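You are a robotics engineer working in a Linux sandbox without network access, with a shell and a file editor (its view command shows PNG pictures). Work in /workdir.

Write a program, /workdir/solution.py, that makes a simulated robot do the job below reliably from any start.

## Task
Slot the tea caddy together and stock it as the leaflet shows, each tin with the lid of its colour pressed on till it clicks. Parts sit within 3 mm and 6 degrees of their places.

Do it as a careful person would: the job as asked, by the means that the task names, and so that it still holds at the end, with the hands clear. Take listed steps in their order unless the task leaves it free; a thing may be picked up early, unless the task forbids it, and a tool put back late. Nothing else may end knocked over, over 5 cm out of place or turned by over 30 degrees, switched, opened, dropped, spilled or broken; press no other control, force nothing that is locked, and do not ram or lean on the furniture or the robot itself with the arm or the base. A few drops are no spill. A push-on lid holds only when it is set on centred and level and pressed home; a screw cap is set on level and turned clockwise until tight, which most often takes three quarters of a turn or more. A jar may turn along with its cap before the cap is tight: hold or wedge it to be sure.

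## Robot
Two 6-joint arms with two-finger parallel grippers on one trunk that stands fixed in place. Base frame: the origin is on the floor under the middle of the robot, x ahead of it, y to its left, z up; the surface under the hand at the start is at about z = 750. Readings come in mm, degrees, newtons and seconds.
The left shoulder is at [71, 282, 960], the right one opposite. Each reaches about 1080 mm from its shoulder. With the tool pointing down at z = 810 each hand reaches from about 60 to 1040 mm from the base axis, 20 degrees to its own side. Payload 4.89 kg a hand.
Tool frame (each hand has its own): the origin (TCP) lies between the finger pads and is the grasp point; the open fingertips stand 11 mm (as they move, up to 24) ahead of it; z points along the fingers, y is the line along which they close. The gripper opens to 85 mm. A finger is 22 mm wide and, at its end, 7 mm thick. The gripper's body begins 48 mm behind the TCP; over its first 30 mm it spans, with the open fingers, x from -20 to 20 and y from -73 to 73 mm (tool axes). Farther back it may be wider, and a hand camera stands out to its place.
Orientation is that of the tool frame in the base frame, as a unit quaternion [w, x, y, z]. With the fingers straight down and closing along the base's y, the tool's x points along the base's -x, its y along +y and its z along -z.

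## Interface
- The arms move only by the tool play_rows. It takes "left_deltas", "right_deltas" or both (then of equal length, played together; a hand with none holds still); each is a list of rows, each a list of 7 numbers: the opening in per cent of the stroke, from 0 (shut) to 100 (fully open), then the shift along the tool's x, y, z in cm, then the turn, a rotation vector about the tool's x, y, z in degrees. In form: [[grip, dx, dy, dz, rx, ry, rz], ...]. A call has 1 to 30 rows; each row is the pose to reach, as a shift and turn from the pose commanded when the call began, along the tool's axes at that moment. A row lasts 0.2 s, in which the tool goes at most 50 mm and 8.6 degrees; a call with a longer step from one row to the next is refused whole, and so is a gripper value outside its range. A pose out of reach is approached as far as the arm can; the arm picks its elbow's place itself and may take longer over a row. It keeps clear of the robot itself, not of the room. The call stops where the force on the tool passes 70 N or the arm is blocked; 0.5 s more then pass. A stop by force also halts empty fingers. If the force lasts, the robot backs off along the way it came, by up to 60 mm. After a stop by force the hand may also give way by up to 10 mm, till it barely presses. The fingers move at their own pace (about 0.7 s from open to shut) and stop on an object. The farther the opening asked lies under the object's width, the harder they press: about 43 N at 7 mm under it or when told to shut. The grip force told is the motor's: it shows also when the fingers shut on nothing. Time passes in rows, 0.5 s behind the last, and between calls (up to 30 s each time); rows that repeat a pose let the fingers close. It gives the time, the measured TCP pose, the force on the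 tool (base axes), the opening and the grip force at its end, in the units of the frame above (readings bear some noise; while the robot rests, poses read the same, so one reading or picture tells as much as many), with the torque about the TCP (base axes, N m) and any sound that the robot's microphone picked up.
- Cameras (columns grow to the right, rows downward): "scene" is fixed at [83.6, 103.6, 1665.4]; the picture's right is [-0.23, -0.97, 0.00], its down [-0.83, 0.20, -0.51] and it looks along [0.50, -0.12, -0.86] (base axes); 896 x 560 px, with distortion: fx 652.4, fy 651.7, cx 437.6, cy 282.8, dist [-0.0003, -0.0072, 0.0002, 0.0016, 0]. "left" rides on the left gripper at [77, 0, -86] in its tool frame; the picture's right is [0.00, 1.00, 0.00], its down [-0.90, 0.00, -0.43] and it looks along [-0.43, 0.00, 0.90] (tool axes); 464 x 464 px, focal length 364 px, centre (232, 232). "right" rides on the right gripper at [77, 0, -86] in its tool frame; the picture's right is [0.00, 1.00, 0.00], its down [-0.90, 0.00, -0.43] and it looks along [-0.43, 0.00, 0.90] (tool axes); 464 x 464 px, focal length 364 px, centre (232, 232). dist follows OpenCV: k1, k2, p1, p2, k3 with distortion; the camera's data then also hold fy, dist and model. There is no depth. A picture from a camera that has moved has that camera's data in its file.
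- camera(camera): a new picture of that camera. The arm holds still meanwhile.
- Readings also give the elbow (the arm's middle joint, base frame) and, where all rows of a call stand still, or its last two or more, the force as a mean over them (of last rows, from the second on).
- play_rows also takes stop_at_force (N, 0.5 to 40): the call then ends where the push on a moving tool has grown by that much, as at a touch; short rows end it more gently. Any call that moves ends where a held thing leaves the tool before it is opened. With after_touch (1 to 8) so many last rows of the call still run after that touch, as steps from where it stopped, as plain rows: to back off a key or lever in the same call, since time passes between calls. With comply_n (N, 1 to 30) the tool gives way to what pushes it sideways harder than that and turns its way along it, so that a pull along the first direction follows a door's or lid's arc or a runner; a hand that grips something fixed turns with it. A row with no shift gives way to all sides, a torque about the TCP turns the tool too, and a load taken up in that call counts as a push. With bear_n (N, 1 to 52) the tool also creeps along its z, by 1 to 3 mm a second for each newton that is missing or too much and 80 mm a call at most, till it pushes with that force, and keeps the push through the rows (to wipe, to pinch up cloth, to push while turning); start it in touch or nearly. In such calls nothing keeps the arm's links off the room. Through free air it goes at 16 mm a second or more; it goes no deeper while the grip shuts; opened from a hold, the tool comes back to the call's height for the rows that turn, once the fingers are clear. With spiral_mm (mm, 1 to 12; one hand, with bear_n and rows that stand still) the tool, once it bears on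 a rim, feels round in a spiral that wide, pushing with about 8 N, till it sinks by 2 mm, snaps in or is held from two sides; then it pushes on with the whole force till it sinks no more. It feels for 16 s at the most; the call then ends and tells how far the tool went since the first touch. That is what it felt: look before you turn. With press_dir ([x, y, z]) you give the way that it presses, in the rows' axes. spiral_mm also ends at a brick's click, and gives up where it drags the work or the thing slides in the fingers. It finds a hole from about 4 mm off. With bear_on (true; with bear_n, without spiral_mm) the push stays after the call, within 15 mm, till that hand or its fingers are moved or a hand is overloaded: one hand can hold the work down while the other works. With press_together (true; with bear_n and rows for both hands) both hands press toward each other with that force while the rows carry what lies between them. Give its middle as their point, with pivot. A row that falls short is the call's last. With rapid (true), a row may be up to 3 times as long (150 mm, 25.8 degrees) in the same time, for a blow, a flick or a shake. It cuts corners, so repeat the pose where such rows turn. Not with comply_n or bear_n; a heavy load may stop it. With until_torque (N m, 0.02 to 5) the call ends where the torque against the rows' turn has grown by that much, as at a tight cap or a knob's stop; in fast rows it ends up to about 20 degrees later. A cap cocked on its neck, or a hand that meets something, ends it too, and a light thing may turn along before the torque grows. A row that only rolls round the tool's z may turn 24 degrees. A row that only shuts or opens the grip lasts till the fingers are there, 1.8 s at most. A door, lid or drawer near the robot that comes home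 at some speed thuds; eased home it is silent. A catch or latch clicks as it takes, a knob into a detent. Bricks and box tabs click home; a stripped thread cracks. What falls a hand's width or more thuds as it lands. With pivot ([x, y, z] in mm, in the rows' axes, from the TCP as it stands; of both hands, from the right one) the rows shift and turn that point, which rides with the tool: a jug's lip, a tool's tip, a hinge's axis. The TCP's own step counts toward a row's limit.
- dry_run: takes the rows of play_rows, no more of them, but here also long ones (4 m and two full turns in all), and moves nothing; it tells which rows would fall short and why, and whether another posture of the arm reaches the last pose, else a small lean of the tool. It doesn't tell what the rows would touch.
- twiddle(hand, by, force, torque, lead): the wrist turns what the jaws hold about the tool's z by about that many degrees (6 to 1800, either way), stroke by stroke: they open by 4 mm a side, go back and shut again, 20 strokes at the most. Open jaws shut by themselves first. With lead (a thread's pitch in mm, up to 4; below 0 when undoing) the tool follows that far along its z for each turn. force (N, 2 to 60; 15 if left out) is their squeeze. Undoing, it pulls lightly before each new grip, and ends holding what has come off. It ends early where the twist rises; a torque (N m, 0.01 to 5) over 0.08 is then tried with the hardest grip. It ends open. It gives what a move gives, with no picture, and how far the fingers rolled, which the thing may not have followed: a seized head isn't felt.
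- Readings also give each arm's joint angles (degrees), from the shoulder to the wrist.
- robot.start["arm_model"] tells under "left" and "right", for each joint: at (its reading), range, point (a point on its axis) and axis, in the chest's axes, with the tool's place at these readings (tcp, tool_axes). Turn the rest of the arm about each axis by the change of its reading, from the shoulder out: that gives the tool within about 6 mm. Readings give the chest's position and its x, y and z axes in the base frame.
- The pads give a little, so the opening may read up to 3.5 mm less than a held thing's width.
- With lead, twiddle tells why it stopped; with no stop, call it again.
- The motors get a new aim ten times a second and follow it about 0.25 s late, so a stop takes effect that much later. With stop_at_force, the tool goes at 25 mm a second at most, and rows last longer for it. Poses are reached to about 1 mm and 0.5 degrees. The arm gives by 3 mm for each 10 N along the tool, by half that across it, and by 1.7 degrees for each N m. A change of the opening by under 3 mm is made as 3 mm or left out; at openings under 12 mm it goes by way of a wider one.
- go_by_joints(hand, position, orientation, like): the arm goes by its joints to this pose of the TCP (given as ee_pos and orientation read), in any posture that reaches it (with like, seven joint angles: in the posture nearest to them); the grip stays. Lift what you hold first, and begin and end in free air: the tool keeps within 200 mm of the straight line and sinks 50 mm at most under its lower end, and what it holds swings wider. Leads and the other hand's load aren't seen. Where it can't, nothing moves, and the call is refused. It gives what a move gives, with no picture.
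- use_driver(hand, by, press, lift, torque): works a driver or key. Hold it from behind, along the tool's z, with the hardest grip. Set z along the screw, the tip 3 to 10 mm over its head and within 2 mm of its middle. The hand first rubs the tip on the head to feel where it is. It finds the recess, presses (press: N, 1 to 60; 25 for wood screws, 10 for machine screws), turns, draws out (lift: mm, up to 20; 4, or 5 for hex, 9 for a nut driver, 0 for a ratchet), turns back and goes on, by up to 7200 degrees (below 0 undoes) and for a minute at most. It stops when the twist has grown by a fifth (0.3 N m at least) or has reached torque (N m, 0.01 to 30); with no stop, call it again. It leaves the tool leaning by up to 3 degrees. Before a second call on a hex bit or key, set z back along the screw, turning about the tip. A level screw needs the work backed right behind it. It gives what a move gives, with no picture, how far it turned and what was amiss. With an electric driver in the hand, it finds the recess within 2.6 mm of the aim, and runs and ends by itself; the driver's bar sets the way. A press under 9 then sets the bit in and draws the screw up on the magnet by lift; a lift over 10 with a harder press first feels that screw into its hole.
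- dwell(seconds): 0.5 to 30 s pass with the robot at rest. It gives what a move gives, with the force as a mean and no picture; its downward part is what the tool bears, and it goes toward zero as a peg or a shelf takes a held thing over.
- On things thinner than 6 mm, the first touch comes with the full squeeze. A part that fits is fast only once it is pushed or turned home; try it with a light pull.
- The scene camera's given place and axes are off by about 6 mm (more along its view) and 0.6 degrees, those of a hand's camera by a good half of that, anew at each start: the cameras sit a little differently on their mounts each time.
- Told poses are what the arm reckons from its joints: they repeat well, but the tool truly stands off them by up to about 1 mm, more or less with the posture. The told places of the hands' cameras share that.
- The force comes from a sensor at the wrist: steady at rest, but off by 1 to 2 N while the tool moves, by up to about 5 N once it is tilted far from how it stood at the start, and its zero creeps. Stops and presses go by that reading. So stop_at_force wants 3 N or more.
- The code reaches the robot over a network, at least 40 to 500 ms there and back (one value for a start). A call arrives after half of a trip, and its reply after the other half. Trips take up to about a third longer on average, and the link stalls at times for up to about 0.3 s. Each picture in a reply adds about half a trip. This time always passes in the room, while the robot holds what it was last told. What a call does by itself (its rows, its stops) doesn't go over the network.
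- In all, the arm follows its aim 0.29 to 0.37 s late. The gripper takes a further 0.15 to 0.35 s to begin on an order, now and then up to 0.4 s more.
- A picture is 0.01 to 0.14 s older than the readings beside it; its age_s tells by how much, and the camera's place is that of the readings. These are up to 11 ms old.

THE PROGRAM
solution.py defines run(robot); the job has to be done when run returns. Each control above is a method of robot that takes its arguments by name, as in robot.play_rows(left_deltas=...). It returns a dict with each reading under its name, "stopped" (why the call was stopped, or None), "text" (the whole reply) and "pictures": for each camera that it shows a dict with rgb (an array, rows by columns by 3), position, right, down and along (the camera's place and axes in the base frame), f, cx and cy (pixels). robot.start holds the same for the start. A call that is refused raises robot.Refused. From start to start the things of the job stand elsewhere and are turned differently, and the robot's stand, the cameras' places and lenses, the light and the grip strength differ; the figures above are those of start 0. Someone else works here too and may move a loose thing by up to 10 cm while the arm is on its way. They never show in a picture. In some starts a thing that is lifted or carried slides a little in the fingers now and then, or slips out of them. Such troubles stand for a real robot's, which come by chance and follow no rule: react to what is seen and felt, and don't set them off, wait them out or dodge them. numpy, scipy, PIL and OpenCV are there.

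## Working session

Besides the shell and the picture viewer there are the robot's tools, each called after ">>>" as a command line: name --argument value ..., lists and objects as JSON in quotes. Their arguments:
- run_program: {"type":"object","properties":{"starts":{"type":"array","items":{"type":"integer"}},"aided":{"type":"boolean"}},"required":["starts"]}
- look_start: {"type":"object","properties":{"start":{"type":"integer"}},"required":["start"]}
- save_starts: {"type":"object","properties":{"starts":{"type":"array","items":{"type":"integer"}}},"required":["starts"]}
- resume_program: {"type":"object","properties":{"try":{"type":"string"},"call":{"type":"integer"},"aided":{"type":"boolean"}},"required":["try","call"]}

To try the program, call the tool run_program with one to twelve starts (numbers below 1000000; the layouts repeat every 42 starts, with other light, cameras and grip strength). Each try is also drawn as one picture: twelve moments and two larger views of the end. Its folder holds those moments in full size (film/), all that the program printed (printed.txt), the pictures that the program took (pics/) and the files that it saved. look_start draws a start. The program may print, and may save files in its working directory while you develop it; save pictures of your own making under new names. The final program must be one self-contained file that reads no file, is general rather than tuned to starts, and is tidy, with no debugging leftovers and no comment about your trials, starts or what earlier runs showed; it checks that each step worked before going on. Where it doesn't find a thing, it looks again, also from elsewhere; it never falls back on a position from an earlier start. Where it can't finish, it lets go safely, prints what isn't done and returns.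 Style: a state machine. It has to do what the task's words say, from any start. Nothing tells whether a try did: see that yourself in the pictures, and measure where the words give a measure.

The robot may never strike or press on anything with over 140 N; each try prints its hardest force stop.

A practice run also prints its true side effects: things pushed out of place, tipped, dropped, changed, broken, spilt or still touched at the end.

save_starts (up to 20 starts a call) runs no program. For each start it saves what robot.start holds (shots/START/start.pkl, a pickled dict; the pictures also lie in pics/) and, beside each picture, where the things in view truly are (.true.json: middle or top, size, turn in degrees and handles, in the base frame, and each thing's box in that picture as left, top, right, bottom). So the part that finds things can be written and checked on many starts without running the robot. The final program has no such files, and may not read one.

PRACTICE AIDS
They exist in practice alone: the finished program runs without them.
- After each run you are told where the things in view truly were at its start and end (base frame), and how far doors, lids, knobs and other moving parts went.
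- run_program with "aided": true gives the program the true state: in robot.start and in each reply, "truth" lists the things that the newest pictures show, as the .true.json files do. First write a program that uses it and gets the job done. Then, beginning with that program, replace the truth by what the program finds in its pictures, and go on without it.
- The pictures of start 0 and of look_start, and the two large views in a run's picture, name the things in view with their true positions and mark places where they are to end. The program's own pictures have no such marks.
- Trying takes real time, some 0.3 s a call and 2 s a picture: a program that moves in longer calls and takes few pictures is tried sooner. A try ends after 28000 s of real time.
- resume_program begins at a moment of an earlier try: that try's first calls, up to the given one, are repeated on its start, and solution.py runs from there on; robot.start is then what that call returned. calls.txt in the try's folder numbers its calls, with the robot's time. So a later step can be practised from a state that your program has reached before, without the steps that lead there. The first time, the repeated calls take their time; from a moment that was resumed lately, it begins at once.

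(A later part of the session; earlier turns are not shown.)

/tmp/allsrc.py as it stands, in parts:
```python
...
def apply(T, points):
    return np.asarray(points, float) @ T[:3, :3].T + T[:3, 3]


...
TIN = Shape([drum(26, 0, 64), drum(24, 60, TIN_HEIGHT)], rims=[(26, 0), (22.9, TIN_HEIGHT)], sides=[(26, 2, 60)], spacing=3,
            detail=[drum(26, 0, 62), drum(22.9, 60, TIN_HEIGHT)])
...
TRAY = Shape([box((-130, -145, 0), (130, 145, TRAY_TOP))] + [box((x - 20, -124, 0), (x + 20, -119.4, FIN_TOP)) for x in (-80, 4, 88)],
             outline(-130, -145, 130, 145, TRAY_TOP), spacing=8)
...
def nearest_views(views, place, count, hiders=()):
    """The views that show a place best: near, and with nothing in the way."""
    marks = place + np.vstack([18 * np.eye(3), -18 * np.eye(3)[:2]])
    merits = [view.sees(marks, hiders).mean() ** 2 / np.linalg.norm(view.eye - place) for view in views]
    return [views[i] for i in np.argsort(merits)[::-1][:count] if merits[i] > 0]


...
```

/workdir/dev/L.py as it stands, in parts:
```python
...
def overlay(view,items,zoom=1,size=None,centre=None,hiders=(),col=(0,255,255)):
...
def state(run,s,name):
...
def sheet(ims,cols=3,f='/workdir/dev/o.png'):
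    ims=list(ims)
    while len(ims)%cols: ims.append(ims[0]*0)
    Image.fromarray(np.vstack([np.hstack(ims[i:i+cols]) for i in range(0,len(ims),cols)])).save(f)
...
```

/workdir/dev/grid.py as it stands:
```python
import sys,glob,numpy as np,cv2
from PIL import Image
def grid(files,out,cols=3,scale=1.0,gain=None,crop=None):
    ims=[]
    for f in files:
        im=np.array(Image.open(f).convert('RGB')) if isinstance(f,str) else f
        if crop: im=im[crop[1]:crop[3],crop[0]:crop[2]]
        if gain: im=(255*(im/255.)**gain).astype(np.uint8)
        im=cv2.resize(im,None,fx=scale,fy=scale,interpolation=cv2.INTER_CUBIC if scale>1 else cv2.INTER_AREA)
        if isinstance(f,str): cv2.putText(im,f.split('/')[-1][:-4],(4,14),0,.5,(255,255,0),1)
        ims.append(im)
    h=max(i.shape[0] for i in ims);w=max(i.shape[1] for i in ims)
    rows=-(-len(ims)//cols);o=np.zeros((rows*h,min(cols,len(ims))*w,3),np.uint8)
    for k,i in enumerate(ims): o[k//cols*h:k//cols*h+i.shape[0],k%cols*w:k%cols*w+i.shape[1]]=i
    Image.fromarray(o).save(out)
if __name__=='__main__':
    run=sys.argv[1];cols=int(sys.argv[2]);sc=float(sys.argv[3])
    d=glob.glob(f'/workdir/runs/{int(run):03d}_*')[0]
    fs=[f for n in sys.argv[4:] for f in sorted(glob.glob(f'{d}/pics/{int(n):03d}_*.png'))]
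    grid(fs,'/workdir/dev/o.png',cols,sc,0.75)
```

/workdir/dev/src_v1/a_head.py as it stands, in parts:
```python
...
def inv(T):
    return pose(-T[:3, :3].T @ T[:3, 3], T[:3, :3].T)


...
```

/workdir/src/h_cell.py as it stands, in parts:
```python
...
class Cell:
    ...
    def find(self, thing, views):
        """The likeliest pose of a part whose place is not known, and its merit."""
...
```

>>> run_program --starts '[1,20,9,13,15,29]'

```text
start 1: the program ran to its end; ended at 1294 s after 511 calls; force stops 0; side effects: none; picture: runs/020_start1/film.png
truly, at the start (base frame, mm): caddy base middle [518.0, 65.0, 760.0], turned -44.0 degrees; short wall middle [677.0, 228.0, 785.0], turned 48.0 degrees; short wall middle [702.0, 205.0, 785.0], turned 48.0 degrees; short wall middle [728.0, 183.0, 785.0], turned 48.0 degrees; short wall middle [753.0, 160.0, 785.0], turned 48.0 degrees; long wall middle [652.0, 251.0, 780.0], turned 48.0 degrees; long wall middle [627.0, 274.0, 780.0], turned 48.0 degrees; tall wall middle [601.0, 296.0, 810.0], turned 48.0 degrees; green tea tin middle [760.0, -103.0, 793.0], turned -45.0 degrees; red tea tin middle [678.0, -25.0, 793.0], turned 115.0 degrees; yellow tea tin middle [843.0, -38.0, 793.0], turned -132.0 degrees; white pot middle [869.0, 69.0, 794.0], turned -163.0 degrees; white name clip middle [796.0, 3.0, 766.0], turned 22.0 degrees; brown pot middle [983.0, 18.0, 794.0], turned 120.0 degrees; brown name clip middle [771.0, -270.0, 766.0], turned 114.0 degrees; blue pot middle [915.0, -197.0, 794.0], turned 19.0 degrees
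truly, at the end (base frame, mm): caddy base middle [508.0, 66.0, 760.0], turned -50.0 degrees; short wall middle [573.0, -13.0, 787.0], turned 40.0 degrees; short wall middle [530.0, 40.0, 787.0], turned 40.0 degrees; short wall middle [487.0, 92.0, 787.0], turned 40.0 degrees; short wall middle [444.0, 145.0, 787.0], turned 40.0 degrees; long wall middle [456.0, 22.0, 792.0], turned 129.0 degrees; long wall middle [509.0, 66.0, 792.0], turned 129.0 degrees; tall wall middle [561.0, 109.0, 822.0], turned 129.0 degrees; green tea tin middle [493.0, 139.0, 807.0], turned -51.0 degrees; red tea tin middle [535.0, 89.0, 807.0], turned 79.0 degrees; yellow tea tin middle [578.0, 34.0, 807.0], turned -93.0 degrees; white pot middle [439.0, 97.0, 814.0], turned -168.0 degrees; white name clip middle [414.0, 74.0, 807.0], turned -51.0 degrees; brown pot middle [482.0, 42.0, 814.0], turned -171.0 degrees; brown name clip middle [457.0, 22.0, 807.0], turned 129.0 degrees; blue pot middle [527.0, -8.0, 814.0], turned 132.0 degrees
The caddy is put together and stocked.
511 calls survey@18 replan@85 recover@303 recover@345 survey@349 recover@484

start 20: the program ran to its end; ended at 1106 s after 481 calls; force stops 0; side effects: none; picture: runs/020_start20/film.png
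truly, at the start (base frame, mm): caddy base middle [346.0, 359.0, 760.0], turned -3.0 degrees; short wall middle [370.0, 590.0, 785.0], turned 90.0 degrees; short wall middle [404.0, 590.0, 785.0], turned 90.0 degrees; short wall middle [438.0, 590.0, 785.0], turned 90.0 degrees; short wall middle [472.0, 590.0, 785.0], turned 90.0 degrees; long wall middle [336.0, 590.0, 780.0], turned 90.0 degrees; long wall middle [302.0, 590.0, 780.0], turned 90.0 degrees; tall wall middle [268.0, 590.0, 810.0], turned 90.0 degrees; green tea tin middle [660.0, 415.0, 793.0], turned 0.0 degrees; red tea tin middle [786.0, 353.0, 793.0], turned -65.0 degrees; yellow tea tin middle [582.0, 322.0, 793.0], turned -135.0 degrees; white pot middle [629.0, 635.0, 794.0], turned -174.0 degrees; white name clip middle [827.0, 230.0, 760.0], turned 155.0 degrees; brown pot middle [666.0, 556.0, 797.0], turned 94.0 degrees; brown name clip middle [489.0, 229.0, 760.0], turned 43.0 degrees; blue pot middle [583.0, 524.0, 800.0], turned -123.0 degrees
truly, at the end (base frame, mm): caddy base middle [346.0, 358.0, 760.0], turned -3.0 degrees; short wall middle [448.0, 353.0, 787.0], turned 88.0 degrees; short wall middle [380.0, 356.0, 787.0], turned 88.0 degrees; short wall middle [312.0, 359.0, 787.0], turned -92.0 degrees; short wall middle [244.0, 362.0, 787.0], turned 88.0 degrees; long wall middle [343.0, 290.0, 792.0], turned 178.0 degrees; long wall middle [346.0, 358.0, 792.0], turned 178.0 degrees; tall wall middle [349.0, 426.0, 823.0], turned 178.0 degrees; green tea tin middle [279.0, 395.0, 807.0], turned 12.0 degrees; red tea tin middle [817.0, 365.0, 790.0], turned -76.0 degrees; yellow tea tin middle [582.0, 322.0, 793.0], turned -135.0 degrees; white pot middle [629.0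, 635.0, 794.0], turned -174.0 degrees; white name clip middle [276.0, 292.0, 807.0], turned -2.0 degrees; brown pot middle [666.0, 556.0, 797.0], turned 94.0 degrees; brown name clip middle [344.0, 290.0, 807.0], turned -2.0 degrees; blue pot middle [583.0, 524.0, 800.0], turned -123.0 degrees
Not done: red tin, yellow tin, green lid, red lid, yellow lid, white pot, brown pot, blue pot (the red tin is not to be found).
481 calls survey@18 recover@61 recover@151 recover@304 survey@307 survey@319 survey@341 survey@372 survey@396 survey@427 survey@449

start 9: the program ran to its end; ended at 1337 s after 627 calls; force stops 0; side effects: none; picture: runs/020_start9/film.png
truly, at the start (base frame, mm): caddy base middle [474.0, 21.0, 760.0], turned -45.0 degrees; short wall middle [643.0, 191.0, 785.0], turned 45.0 degrees; short wall middle [668.0, 167.0, 785.0], turned 45.0 degrees; short wall middle [692.0, 143.0, 785.0], turned 45.0 degrees; short wall middle [716.0, 119.0, 785.0], turned 45.0 degrees; long wall middle [619.0, 215.0, 780.0], turned 45.0 degrees; long wall middle [595.0, 239.0, 780.0], turned 45.0 degrees; tall wall middle [571.0, 263.0, 810.0], turned 45.0 degrees; green tea tin middle [725.0, -138.0, 793.0], turned -45.0 degrees; red tea tin middle [821.0, -285.0, 787.0], turned -62.0 degrees; yellow tea tin middle [952.0, -56.0, 787.0], turned -112.0 degrees; white pot middle [786.0, -202.0, 800.0], turned 57.0 degrees; white name clip middle [499.0, -168.0, 755.0], turned 56.0 degrees; brown pot middle [899.0, 82.0, 794.0], turned 26.0 degrees; brown name clip middle [436.0, -132.0, 760.0], turned -65.0 degrees; blue pot middle [761.0, -44.0, 800.0], turned -16.0 degrees
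truly, at the end (base frame, mm): caddy base middle [474.0, 21.0, 760.0], turned -45.0 degrees; short wall middle [547.0, -51.0, 787.0], turned 45.0 degrees; short wall middle [499.0, -3.0, 787.0], turned 45.0 degrees; short wall middle [450.0, 45.0, 787.0], turned 45.0 degrees; short wall middle [402.0, 93.0, 787.0], turned 45.0 degrees; long wall middle [427.0, -28.0, 792.0], turned 135.0 degrees; long wall middle [475.0, 21.0, 792.0], turned -45.0 degrees; tall wall middle [523.0, 69.0, 822.0], turned -45.0 degrees; green tea tin middle [450.0, 93.0, 807.0], turned -14.0 degrees; red tea tin middle [500.0, 46.0, 807.0], turned 58.0 degrees; yellow tea tin middle [548.0, -3.0, 807.0], turned -22.0 degrees; white pot middle [402.0, 43.0, 814.0], turned 0.0 degrees; white name clip middle [379.0, 19.0, 807.0], turned -45.0 degrees; brown pot middle [452.0, -2.0, 814.0], turned 70.0 degrees; brown name clip middle [427.0, -28.0, 807.0], turned 135.0 degrees; blue pot middle [696.0, -22.0, 781.0], turned -109.0 degrees
Not done: blue pot (the blue pot is not to be found).
627 calls survey@18 recover@411 survey@415 recover@477 survey@480 survey@486 survey@504 survey@532 survey@551 survey@579 survey@598

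start 13: the program ran to its end; ended at 1076 s after 459 calls; force stops 0; side effects: none; picture: runs/020_start13/film.png
truly, at the start (base frame, mm): caddy base middle [475.0, 55.0, 760.0], turned -49.0 degrees; short wall middle [652.0, 201.0, 785.0], turned 44.0 degrees; short wall middle [676.0, 177.0, 785.0], turned 44.0 degrees; short wall middle [700.0, 153.0, 785.0], turned 44.0 degrees; short wall middle [724.0, 128.0, 785.0], turned 44.0 degrees; long wall middle [628.0, 225.0, 780.0], turned 44.0 degrees; long wall middle [604.0, 250.0, 780.0], turned 44.0 degrees; tall wall middle [581.0, 274.0, 810.0], turned 44.0 degrees; green tea tin middle [725.0, -138.0, 793.0], turned -45.0 degrees; red tea tin middle [750.0, -219.0, 793.0], turned -45.0 degrees; yellow tea tin middle [735.0, 16.0, 793.0], turned -21.0 degrees; white pot middle [834.0, -164.0, 800.0], turned -128.0 degrees; white name clip middle [603.0, -281.0, 755.0], turned -66.0 degrees; brown pot middle [901.0, -49.0, 794.0], turned 13.0 degrees; brown name clip middle [790.0, -93.0, 766.0], turned -171.0 degrees; blue pot middle [826.0, 79.0, 794.0], turned -166.0 degrees
truly, at the end (base frame, mm): caddy base middle [476.0, 55.0, 760.0], turned -49.0 degrees; short wall middle [543.0, -22.0, 787.0], turned 41.0 degrees; short wall middle [499.0, 30.0, 787.0], turned 41.0 degrees; short wall middle [454.0, 81.0, 787.0], turned 41.0 degrees; short wall middle [409.0, 132.0, 787.0], turned 41.0 degrees; long wall middle [425.0, 10.0, 792.0], turned 131.0 degrees; long wall middle [476.0, 55.0, 792.0], turned 131.0 degrees; tall wall middle [528.0, 99.0, 822.0], turned 131.0 degrees; green tea tin middle [458.0, 129.0, 807.0], turned -49.0 degrees; red tea tin middle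 [503.0, 77.0, 807.0], turned 27.0 degrees; yellow tea tin middle [547.0, 26.0, 807.0], turned -54.0 degrees; white pot middle [406.0, 84.0, 814.0], turned -102.0 degrees; white name clip middle [381.0, 62.0, 807.0], turned -49.0 degrees; brown pot middle [450.0, 33.0, 814.0], turned 84.0 degrees; brown name clip middle [425.0, 11.0, 807.0], turned 131.0 degrees; blue pot middle [495.0, -18.0, 814.0], turned -155.0 degrees
The caddy is put together and stocked.
459 calls survey@18 recover@392 survey@395

start 15: the program ran to its end; ended at 1128 s after 499 calls; force stops 0; side effects: none; picture: runs/020_start15/film.png
truly, at the start (base frame, mm): caddy base middle [442.0, -40.0, 760.0], turned -51.0 degrees; short wall middle [643.0, 120.0, 785.0], turned 45.0 degrees; short wall middle [668.0, 96.0, 785.0], turned 45.0 degrees; short wall middle [692.0, 72.0, 785.0], turned 45.0 degrees; short wall middle [716.0, 48.0, 785.0], turned 45.0 degrees; long wall middle [619.0, 144.0, 780.0], turned 45.0 degrees; long wall middle [595.0, 168.0, 780.0], turned 45.0 degrees; tall wall middle [571.0, 192.0, 810.0], turned 45.0 degrees; green tea tin middle [725.0, -209.0, 793.0], turned -45.0 degrees; red tea tin middle [796.0, -293.0, 793.0], turned 73.0 degrees; yellow tea tin middle [663.0, -166.0, 793.0], turned -78.0 degrees; white pot middle [914.0, -26.0, 794.0], turned 45.0 degrees; white name clip middle [895.0, -274.0, 760.0], turned -103.0 degrees; brown pot middle [646.0, -276.0, 800.0], turned 9.0 degrees; brown name clip middle [835.0, -193.0, 766.0], turned -66.0 degrees; blue pot middle [742.0, -32.0, 798.0], turned 152.0 degrees
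truly, at the end (base frame, mm): caddy base middle [442.0, -40.0, 760.0], turned -51.0 degrees; short wall middle [508.0, -119.0, 787.0], turned 39.0 degrees; short wall middle [464.0, -66.0, 787.0], turned 39.0 degrees; short wall middle [421.0, -14.0, 787.0], turned 39.0 degrees; short wall middle [378.0, 39.0, 787.0], turned 39.0 degrees; long wall middle [391.0, -83.0, 792.0], turned 129.0 degrees; long wall middle [442.0, -40.0, 792.0], turned 129.0 degrees; tall wall middle [496.0, 3.0, 823.0], turned 129.0 degrees; green tea tin middle [425.0, 34.0, 807.0], turned -28.0 degrees; red tea tin middle [470.0, -20.0, 807.0], turned -169.0 degrees; yellow tea tin middle [513.0, -71.0, 807.0], turned -109.0 degrees; white pot middle [374.0, -9.0, 814.0], turned 71.0 degrees; white name clip middle [347.0, -30.0, 807.0], turned 130.0 degrees; brown pot middle [417.0, -63.0, 814.0], turned 79.0 degrees; brown name clip middle [391.0, -83.0, 807.0], turned -51.0 degrees; blue pot middle [460.0, -114.0, 814.0], turned 162.0 degrees
The caddy is put together and stocked.
499 calls survey@18

start 29: the program ran to its end; ended at 977 s after 469 calls; force stops 0; side effects: none; picture: runs/020_start29/film.png
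truly, at the start (base frame, mm): caddy base middle [510.0, -8.0, 760.0], turned -41.0 degrees; short wall middle [683.0, 164.0, 785.0], turned 43.0 degrees; short wall middle [706.0, 138.0, 785.0], turned 43.0 degrees; short wall middle [729.0, 113.0, 785.0], turned 43.0 degrees; short wall middle [752.0, 88.0, 785.0], turned 43.0 degrees; long wall middle [660.0, 189.0, 780.0], turned 43.0 degrees; long wall middle [637.0, 214.0, 780.0], turned 43.0 degrees; tall wall middle [614.0, 239.0, 810.0], turned 43.0 degrees; green tea tin middle [745.0, -169.0, 793.0], turned -45.0 degrees; red tea tin middle [770.0, -408.0, 787.0], turned 82.0 degrees; yellow tea tin middle [924.0, 4.0, 787.0], turned 94.0 degrees; white pot middle [815.0, 34.0, 794.0], turned -175.0 degrees; white name clip middle [690.0, -375.0, 760.0], turned 131.0 degrees; brown pot middle [965.0, -94.0, 794.0], turned 77.0 degrees; brown name clip middle [581.0, -214.0, 770.0], turned -45.0 degrees; blue pot middle [842.0, -181.0, 800.0], turned -8.0 degrees
truly, at the end (base frame, mm): caddy base middle [511.0, -7.0, 760.0], turned -41.0 degrees; short wall middle [587.0, -74.0, 787.0], turned 49.0 degrees; short wall middle [536.0, -29.0, 787.0], turned 49.0 degrees; short wall middle [485.0, 16.0, 787.0], turned 49.0 degrees; short wall middle [434.0, 61.0, 787.0], turned 49.0 degrees; long wall middle [465.0, -58.0, 792.0], turned -41.0 degrees; long wall middle [510.0, -7.0, 792.0], turned -41.0 degrees; tall wall middle [556.0, 44.0, 823.0], turned -41.0 degrees; green tea tin middle [484.0, 65.0, 807.0], turned -11.0 degrees; red tea tin middle [534.0, 18.0, 807.0], turned -154.0 degrees; yellow tea tin middle [584.0, -27.0, 807.0], turned 158.0 degrees; white pot middle [438.0, 13.0,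 814.0], turned 173.0 degrees; white name clip middle [415.0, -13.0, 807.0], turned 139.0 degrees; brown pot middle [488.0, -34.0, 814.0], turned -175.0 degrees; brown name clip middle [466.0, -58.0, 807.0], turned -42.0 degrees; blue pot middle [540.0, -77.0, 814.0], turned 116.0 degrees
The caddy is put together and stocked.
469 calls survey@18 recover@117 recover@214 survey@221
```

```bash
cd /workdir; f(){ grep -m1 -B$3 -A$4 "$2" runs/020_start$1/log.txt | cut -c1-135; echo ------; }; f 20 "^recover.*call 304" 6 22; f 9 "^recover.*call 477" 8 14; f 9 "^recover.*call 411" 6 6;  grep -E "follow|relocate|^recover|^replan|STOP" runs/020_start1/log.txt | cut -c1-150; grep -hE "^recover" runs/020_start{20,13,29}/log.txt | cut -c1-150
```

```text
sight red tin call 297 pic 79 t 706 
   fit red tin 1 0.91 [0.7, 0.0]
   plan left final 7.2 lean 0 open 59.0
   fit_level 1 0.96 [0.3, 0.0]
   fit red tin 2 0.93 [0.2, 0.0]
   STOP 304 stopped in row 6 (left hand): the held thing left the tool; the commanded pose is now the measured one []
recover red tin call 304 pic 81 t 722 the red tin slipped out of the fingers
sight red tin call 305 pic 81 t 724 
   fit red tin 1 0.21 [7.7, 1.4]
survey red tin call 307 pic 82 t 726 the red tin is not to be found
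   find red tin 3 0.37 ([624.7, 160.3, 5.8], 11)
   find red tin 4 0.34 ([637.6, 164.5, 4.0], 9)
   find red tin 5 0.3 ([638.1, 164.9, 3.8], 8)
   find red tin 6 0.31 ([637.3, 164.3, 4.5], 8)
survey red tin call 319 pic 88 t 750 the red tin is not to be found
   find red tin 14 0.36 ([638.0, 164.3, 3.4], 9)
   find red tin 15 0.29 ([638.2, 164.7, 3.1], 9)
   find red tin 16 0.26 ([638.4, 164.7, 2.7], 9)
   find red tin 17 0.25 ([638.4, 161.8, 2.5], 9)
survey red tin call 341 pic 99 t 792 the red tin is not to be found
   find red tin 28 0.26 ([638.6, 161.9, 2.3], 9)
   find red tin 29 0.27 ([639.7, 162.2, 2.7], 8)
   find red tin 30 0.27 ([639.8, 165.5, 2.8], 8)
   find red tin 31 0.28 ([639.7, 165.4, 3.0], 8)
survey red tin call 372 pic 113 t 866 the red tin is not to be found
   find red tin 8 0.36 ([623.6, 159.0, 6.2], 12)
   find red tin 9 0.36 ([638.0, 162.5, 2.8], 9)
   find red tin 10 0.29 ([634.5, 161.5, 5.4], 10)
   find red tin 11 0.31 ([638.1, 162.2, 2.1], 9)
------
   fit brown pot 1 0.89 [1.8, 0.1]
   error [1.6, -0.0, 0.0] True
sight blue pot call 470 pic 122 t 985 
   fit blue pot 1 0.95 [0.5, 0.0]
   plan left final 5.2 lean 0 open 61.0
   fit_level 1 0.96 [0.6, 0.0]
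   fit blue pot 2 0.92 [0.4, 0.0]
   STOP 477 stopped in row 6 (left hand): the held thing left the tool; the commanded pose is now the measured one []
recover blue pot call 477 pic 124 t 998 the blue pot slipped out of the fingers
sight blue pot call 478 pic 124 t 999 
   fit blue pot 1 0.02 [0.9, 0.0]
survey blue pot call 480 pic 125 t 1001 the blue pot is not to be found
   find blue pot 3 0.16 ([402.9, 286.0, 6.0], 0)
survey blue pot call 486 pic 128 t 1010 the blue pot is not to be found
   find blue pot 11 0.18 ([407.5, 285.2, 6.0], 0)
survey blue pot call 504 pic 136 t 1044 the blue pot is not to be found
   find blue pot 22 0.23 ([407.5, 285.2, 6.0], 0)
survey blue pot call 532 pic 147 t 1116 the blue pot is not to be found
   find blue pot 8 0.25 ([404.8, 284.1, 6.0], 0)
   find blue pot 9 0.22 ([404.8, 283.9, 6.0], 0)
survey blue pot call 551 pic 156 t 1150 the blue pot is not to be found
   find blue pot 20 0.22 ([405.2, 284.0, 6.0], 0)
survey blue pot call 579 pic 167 t 1223 the blue pot is not to be found
------
sight yellow lid call 404 pic 104 t 854 
   fit yellow lid 1 0.98 [0.4, 0.0]
   plan left final 10.6 lean 15 open 65.6
   fit_level 1 0.96 [0.2, 0.0]
   fit yellow lid 2 0.95 [0.1, 0.0]
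   STOP 411 stopped in row 6 (left hand): the held thing left the tool; the commanded pose is now the measured one []
recover yellow lid call 411 pic 106 t 870 the yellow lid slipped out of the fingers
   feel 25 False 0.3 [0.9, -0.1, 0.9]
sight yellow lid call 413 pic 106 t 874 
   fit yellow lid 1 0.1 [10.1, 0.0]
survey yellow lid call 415 pic 107 t 876 the yellow lid is not to be found
   find yellow lid 3 0.92 ([492.3, 110.5, 6.0], 0)
sight yellow lid call 421 pic 110 t 886 
------
   STOP 70 None []
   STOP 73 None []
   follow base False [0.0, 0.0]
   relocate base [8.7, 6.3]
replan short wall call 85 pic 31 t 222 
   follow base True [0.9, 0.1]
   plan left STOPOVER 4.6 lean 0 open 16.0
   follow base True [1.1, 0.1]
   STOP 303 stopped in row 5 (left hand): the held thing left the tool; the commanded pose is now the measured one []
recover red tin call 303 pic 80 t 770 the red tin slipped out of the fingers
recover green lid call 345 pic 90 t 869 the fingers missed the green lid
   STOP 386 None []
   STOP 431 stopped in row 2 (right hand): it sank and bears again, or is held from two sides; the commanded pose is now the measured one []
   STOP 484 stopped in row 6 (left hand): the held thing left the tool; the commanded pose is now the measured one []
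recover blue pot call 484 pic 122 t 1215 the blue pot slipped out of the fingers
recover short wall call 61 pic 26 t 138 the short wall slipped out of the fingers
recover long wall call 151 pic 45 t 354 the long wall slipped out of the fingers
recover red tin call 304 pic 81 t 722 the red tin slipped out of the fingers
recover white pot call 392 pic 101 t 918 the white pot is no longer where it was
recover short wall call 117 pic 38 t 219 the short wall slipped out of the fingers
recover white name clip call 214 pic 61 t 415 the fingers missed the white name clip
```

```bash
cd /workdir/dev && ls ../runs/020_start20 | grep find_stock; cat > t44.py <<'E'
from L import *
j=state(20,20,'319_find');c=j.cell
P=np.array([817,365,790.])
ims=[]
T,m=c.find(c.parts[11],j.views);print(c.parts[11].name,m,T, c.base.T[:3,3], apply(inv(c.tray.T),P), apply(inv(c.table.T),P))
for v in j.views[:6]: ims.append(overlay(v,[(TIN,T)],2,330,P))
j=state(20,9,'504_find');c=j.cell
P=np.array([696,-22,781.])
for v in nearest_views(j.views,P,3): ims.append(overlay(v,[(TRAY,c.tray.T)],2,330,P))
sheet(ims,3)
E
python t44.py
```

```text
state_034_find_stock.pkl
state_313_find_stock.pkl
state_335_find_stock.pkl
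state_366_find_stock.pkl
state_388_find_stock.pkl
state_421_find_stock.pkl
state_443_find_stock.pkl
state_474_find_stock.pklTraceback (most recent call last):
  File "/workdir/dev/t44.py", line 2, in <module>
    j=state(20,20,'319_find');c=j.cell
  File "/workdir/dev/L.py", line 63, in state
    f=name if '/' in name else glob.glob(f'/workdir/runs/{int(run):03d}_start{s}/state_{name}*')[0]
                               ~~~~~~~~~~~~~~~~~~~~~~~~~~~~~~~~~~~~~~~~~~~~~~~~~~~~~~~~~~~~~~~~~^^^
IndexError: list index out of range
```

View /workdir/dev/o.png

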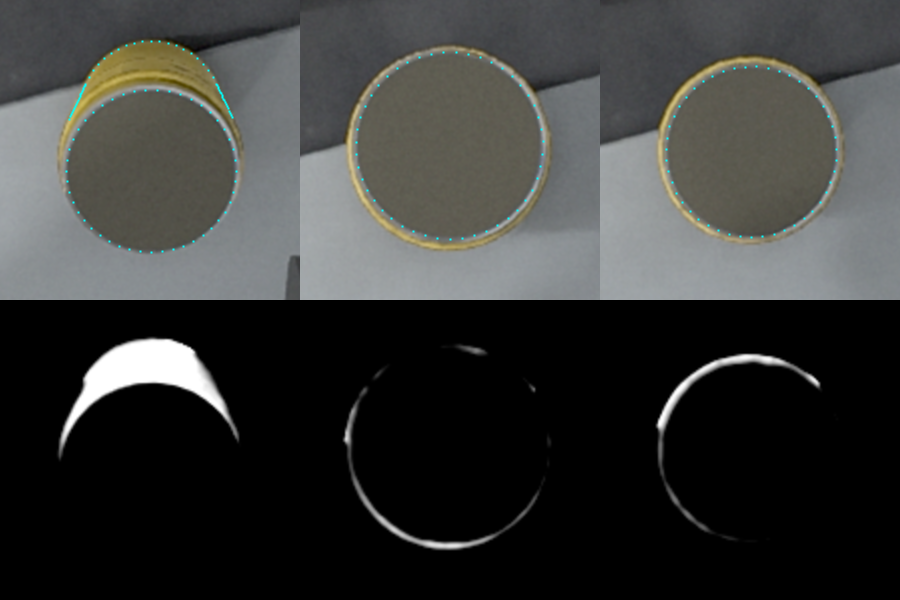

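```bash
cd /workdir/dev && n=$(ls ../runs/020_start9 | grep find_stock | tail -n 4 | head -1 | cut -c7-9); sed -i "s/319_find/335_find/; s/504_find/${n}_find/" t44.py; python t44.py
```

```text
red tin 0.3579136690647482 [[  0.99   0.     0.16 809.4 ]
 [  0.     1.    -0.02 365.77]
 [ -0.16   0.02   0.99 751.96]
 [  0.     0.     0.     1.  ]] [346.35 358.6  748.7 ] [156.36 -25.4   41.48] [645.57 163.52  41.48]
```

View /workdir/dev/o.png

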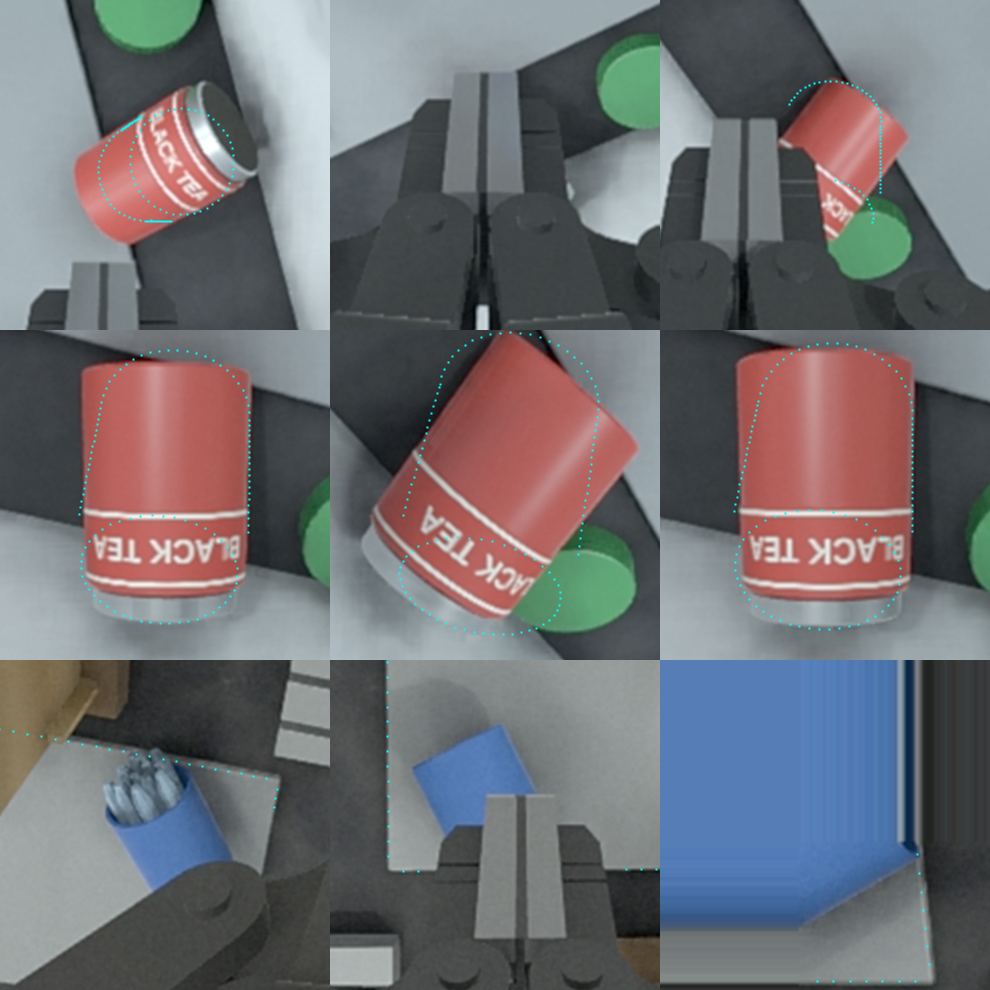

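```bash
cd /workdir && f(){ grep -m1 -B$3 -A$4 "$2" runs/020_start$1/log.txt | cut -c1-135; echo ------; }; f 1 "calibrate left" 0 0; f 1 "calibrate right" 0 22; f 1 "STOP 386" 7 9; f 1 "STOP 431" 7 8;  awk '/^#(6[5-9]|7[0-3]) /,/^#74 /' runs/020_start1/trace.txt | grep -vE "^right|joints allow|clock|gripper_f|left_open" | cut -c1-220 | head -50
```

```text
   calibrate left [3.2, -3.6, -1.7, -0.1, 0.1, 0.0] [0.0, 0.0, 0.0]
------
   calibrate right [1.7, -2.1, 9.2, -0.0, 0.6, -0.0] [2.5, 0.8, -0.0]
sight short wall call 52 pic 24 t 118 
   fit short wall 1 0.89 [0.4, 0.2]
   plan left final 4.6 lean 0 open 16.0
   fit_level 1 0.93 [0.1, 0.0]
   fit short wall 2 0.91 [0.3, 0.3]
   fit_held [0.0, 0.1, -0.3]
   feel 8 True 13.5 [0.1, -0.2, 1.2]
   feel 7 True 8.8 [-0.1, 0.4, 1.7]
   STOP 70 None []
   feel 6 True 7.7 [-3.7, -0.8, 2.1]
   STOP 73 None []
   feel 6 True 7.0 [-4.4, -1.3, 2.5]
   fit_held [0.2, 2.2, -0.3]
   follow base False [0.0, 0.0]
   relocate base [8.7, 6.3]
replan short wall call 85 pic 31 t 222 
   fit_held [-0.0, 0.8, -0.2]
   follow base True [0.9, 0.1]
   feel 6 True 4.1 [-0.2, -0.5, 1.0]
   feel 18 True 4.0 [-0.5, -0.4, 1.2]
   fit_level 1 0.9 [0.8, 0.0]
   fit short wall 1 0.9 [1.4, 0.3]
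------
   fit red lid 1 0.98 [0.9, 0.0]
   plan left final 9.6 lean 15 open 65.6
   fit_level 1 0.91 [0.2, 0.0]
   fit red lid 2 0.93 [0.1, 0.0]
   fit_held [-0.3, -0.2, -0.6]
   fit_level 1 0.71 [0.7, 0.0]
   feel 6 True 5.2 [-0.5, 0.4, 1.1]
   STOP 386 None []
   heard 387 snap
   feel 6 True -0.5 [-0.5, 0.5, 2.2]
   feel 22 True -1.4 [-0.4, 0.0, 0.3]
   fit_level 1 0.94 [2.6, 0.0]
   fit red lid 1 0.92 [1.1, 0.8]
   fit_level 2 0.91 [2.5, 0.0]
   fit red lid 2 0.93 [1.0, 0.7]
   error [2.5, -0.0, 0.0] False
sight red lid call 396 pic 103 t 1000 
------
   plan right final 13.9 lean 22 open 65.6
   fit_level 1 0.96 [2.0, 0.0]
   fit yellow lid 2 0.89 [2.0, 1.2]
   fit_level 1 0.89 [0.2, 0.0]
   fit_held [0.4, 0.0, 0.7]
   fit_level 1 0.78 [1.2, 0.0]
   feel 6 True 5.3 [0.1, -0.7, 0.8]
   STOP 431 stopped in row 2 (right hand): it sank and bears again, or is held from two sides; the commanded pose is now the measured o
   feel 6 True 0.1 [1.1, 0.1, 2.0]
   heard 433 snap
   feel 22 False -3.2 [0.0, 0.8, 20.1]
   fit_level 1 0.88 [2.5, 0.0]
   fit yellow lid 1 0.91 [2.2, 0.3]
   fit_level 2 0.8 [2.2, 0.0]
   fit yellow lid 2 0.85 [1.2, 0.5]
   error [2.2, -0.0, 0.0] True
------
#66 play_rows []
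left_ee_pos: [445.1, 135.6, 848.1]
left_force: [0.0, -0.5, -0.2]
#67 play_rows [('stop_at_force', 8)]
left_ee_pos: [444.9, 135.5, 827.0]
left_force: [0.1, -0.2, 1.2]
stopped in row 9 (left hand): the force on the tool changed by as much as was asked; the commanded pose now lies on the row's line, as far along as the tool got
#68 play_rows []
left_ee_pos: [445.6, 136.3, 852.5]
left_force: [0.0, -0.7, -0.6]
#69 play_rows [('stop_at_force', 7)]
left_ee_pos: [446.0, 136.6, 822.3]
left_force: [-0.1, 0.4, 1.7]
stopped in row 8 (left hand): the force on the tool changed by as much as was asked; the commanded pose now lies on the row's line, as far along as the tool got
#70 play_rows [('bear_n', 10), ('spiral_mm', 3.5), ('press_dir', [-0.004007061037389507, -0.0030715660023412834, 0.9999872543908428])]
left_ee_pos: [444.9, 140.1, 821.1]
left_force: [-6.1, 0.5, 9.5]
left_mean force: [-1.01, 1.17, 8.1]
the left tool went since the first touch: [-1.0, 3.8, -0.9]
#71 play_rows [('stop_at_force', 7)]
left_ee_pos: [445.0, 140.2, 821.1]
left_force: [-7.0, 0.9, 12.1]
#72 play_rows [('stop_at_force', 6)]
left_ee_pos: [445.0, 140.2, 821.2]
left_force: [-3.7, -0.8, 2.1]
stopped in row 3 (left hand): the force on the tool changed by as much as was asked; the commanded pose now lies on the row's line, as far along as the tool got
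#73 play_rows [('bear_n', 10), ('spiral_mm', 3.5), ('press_dir', [-0.006589851788388088, 0.006053375397352849, 0.9999599644484303])]
left_ee_pos: [444.6, 145.8, 820.5]
left_force: [-5.9, 0.3, 7.0]
left_mean force: [-1.65, 0.38, 7.96]
the left tool went since the first touch: [-0.3, 5.7, -0.7]
#74 play_rows [('stop_at_force', 7)]
```

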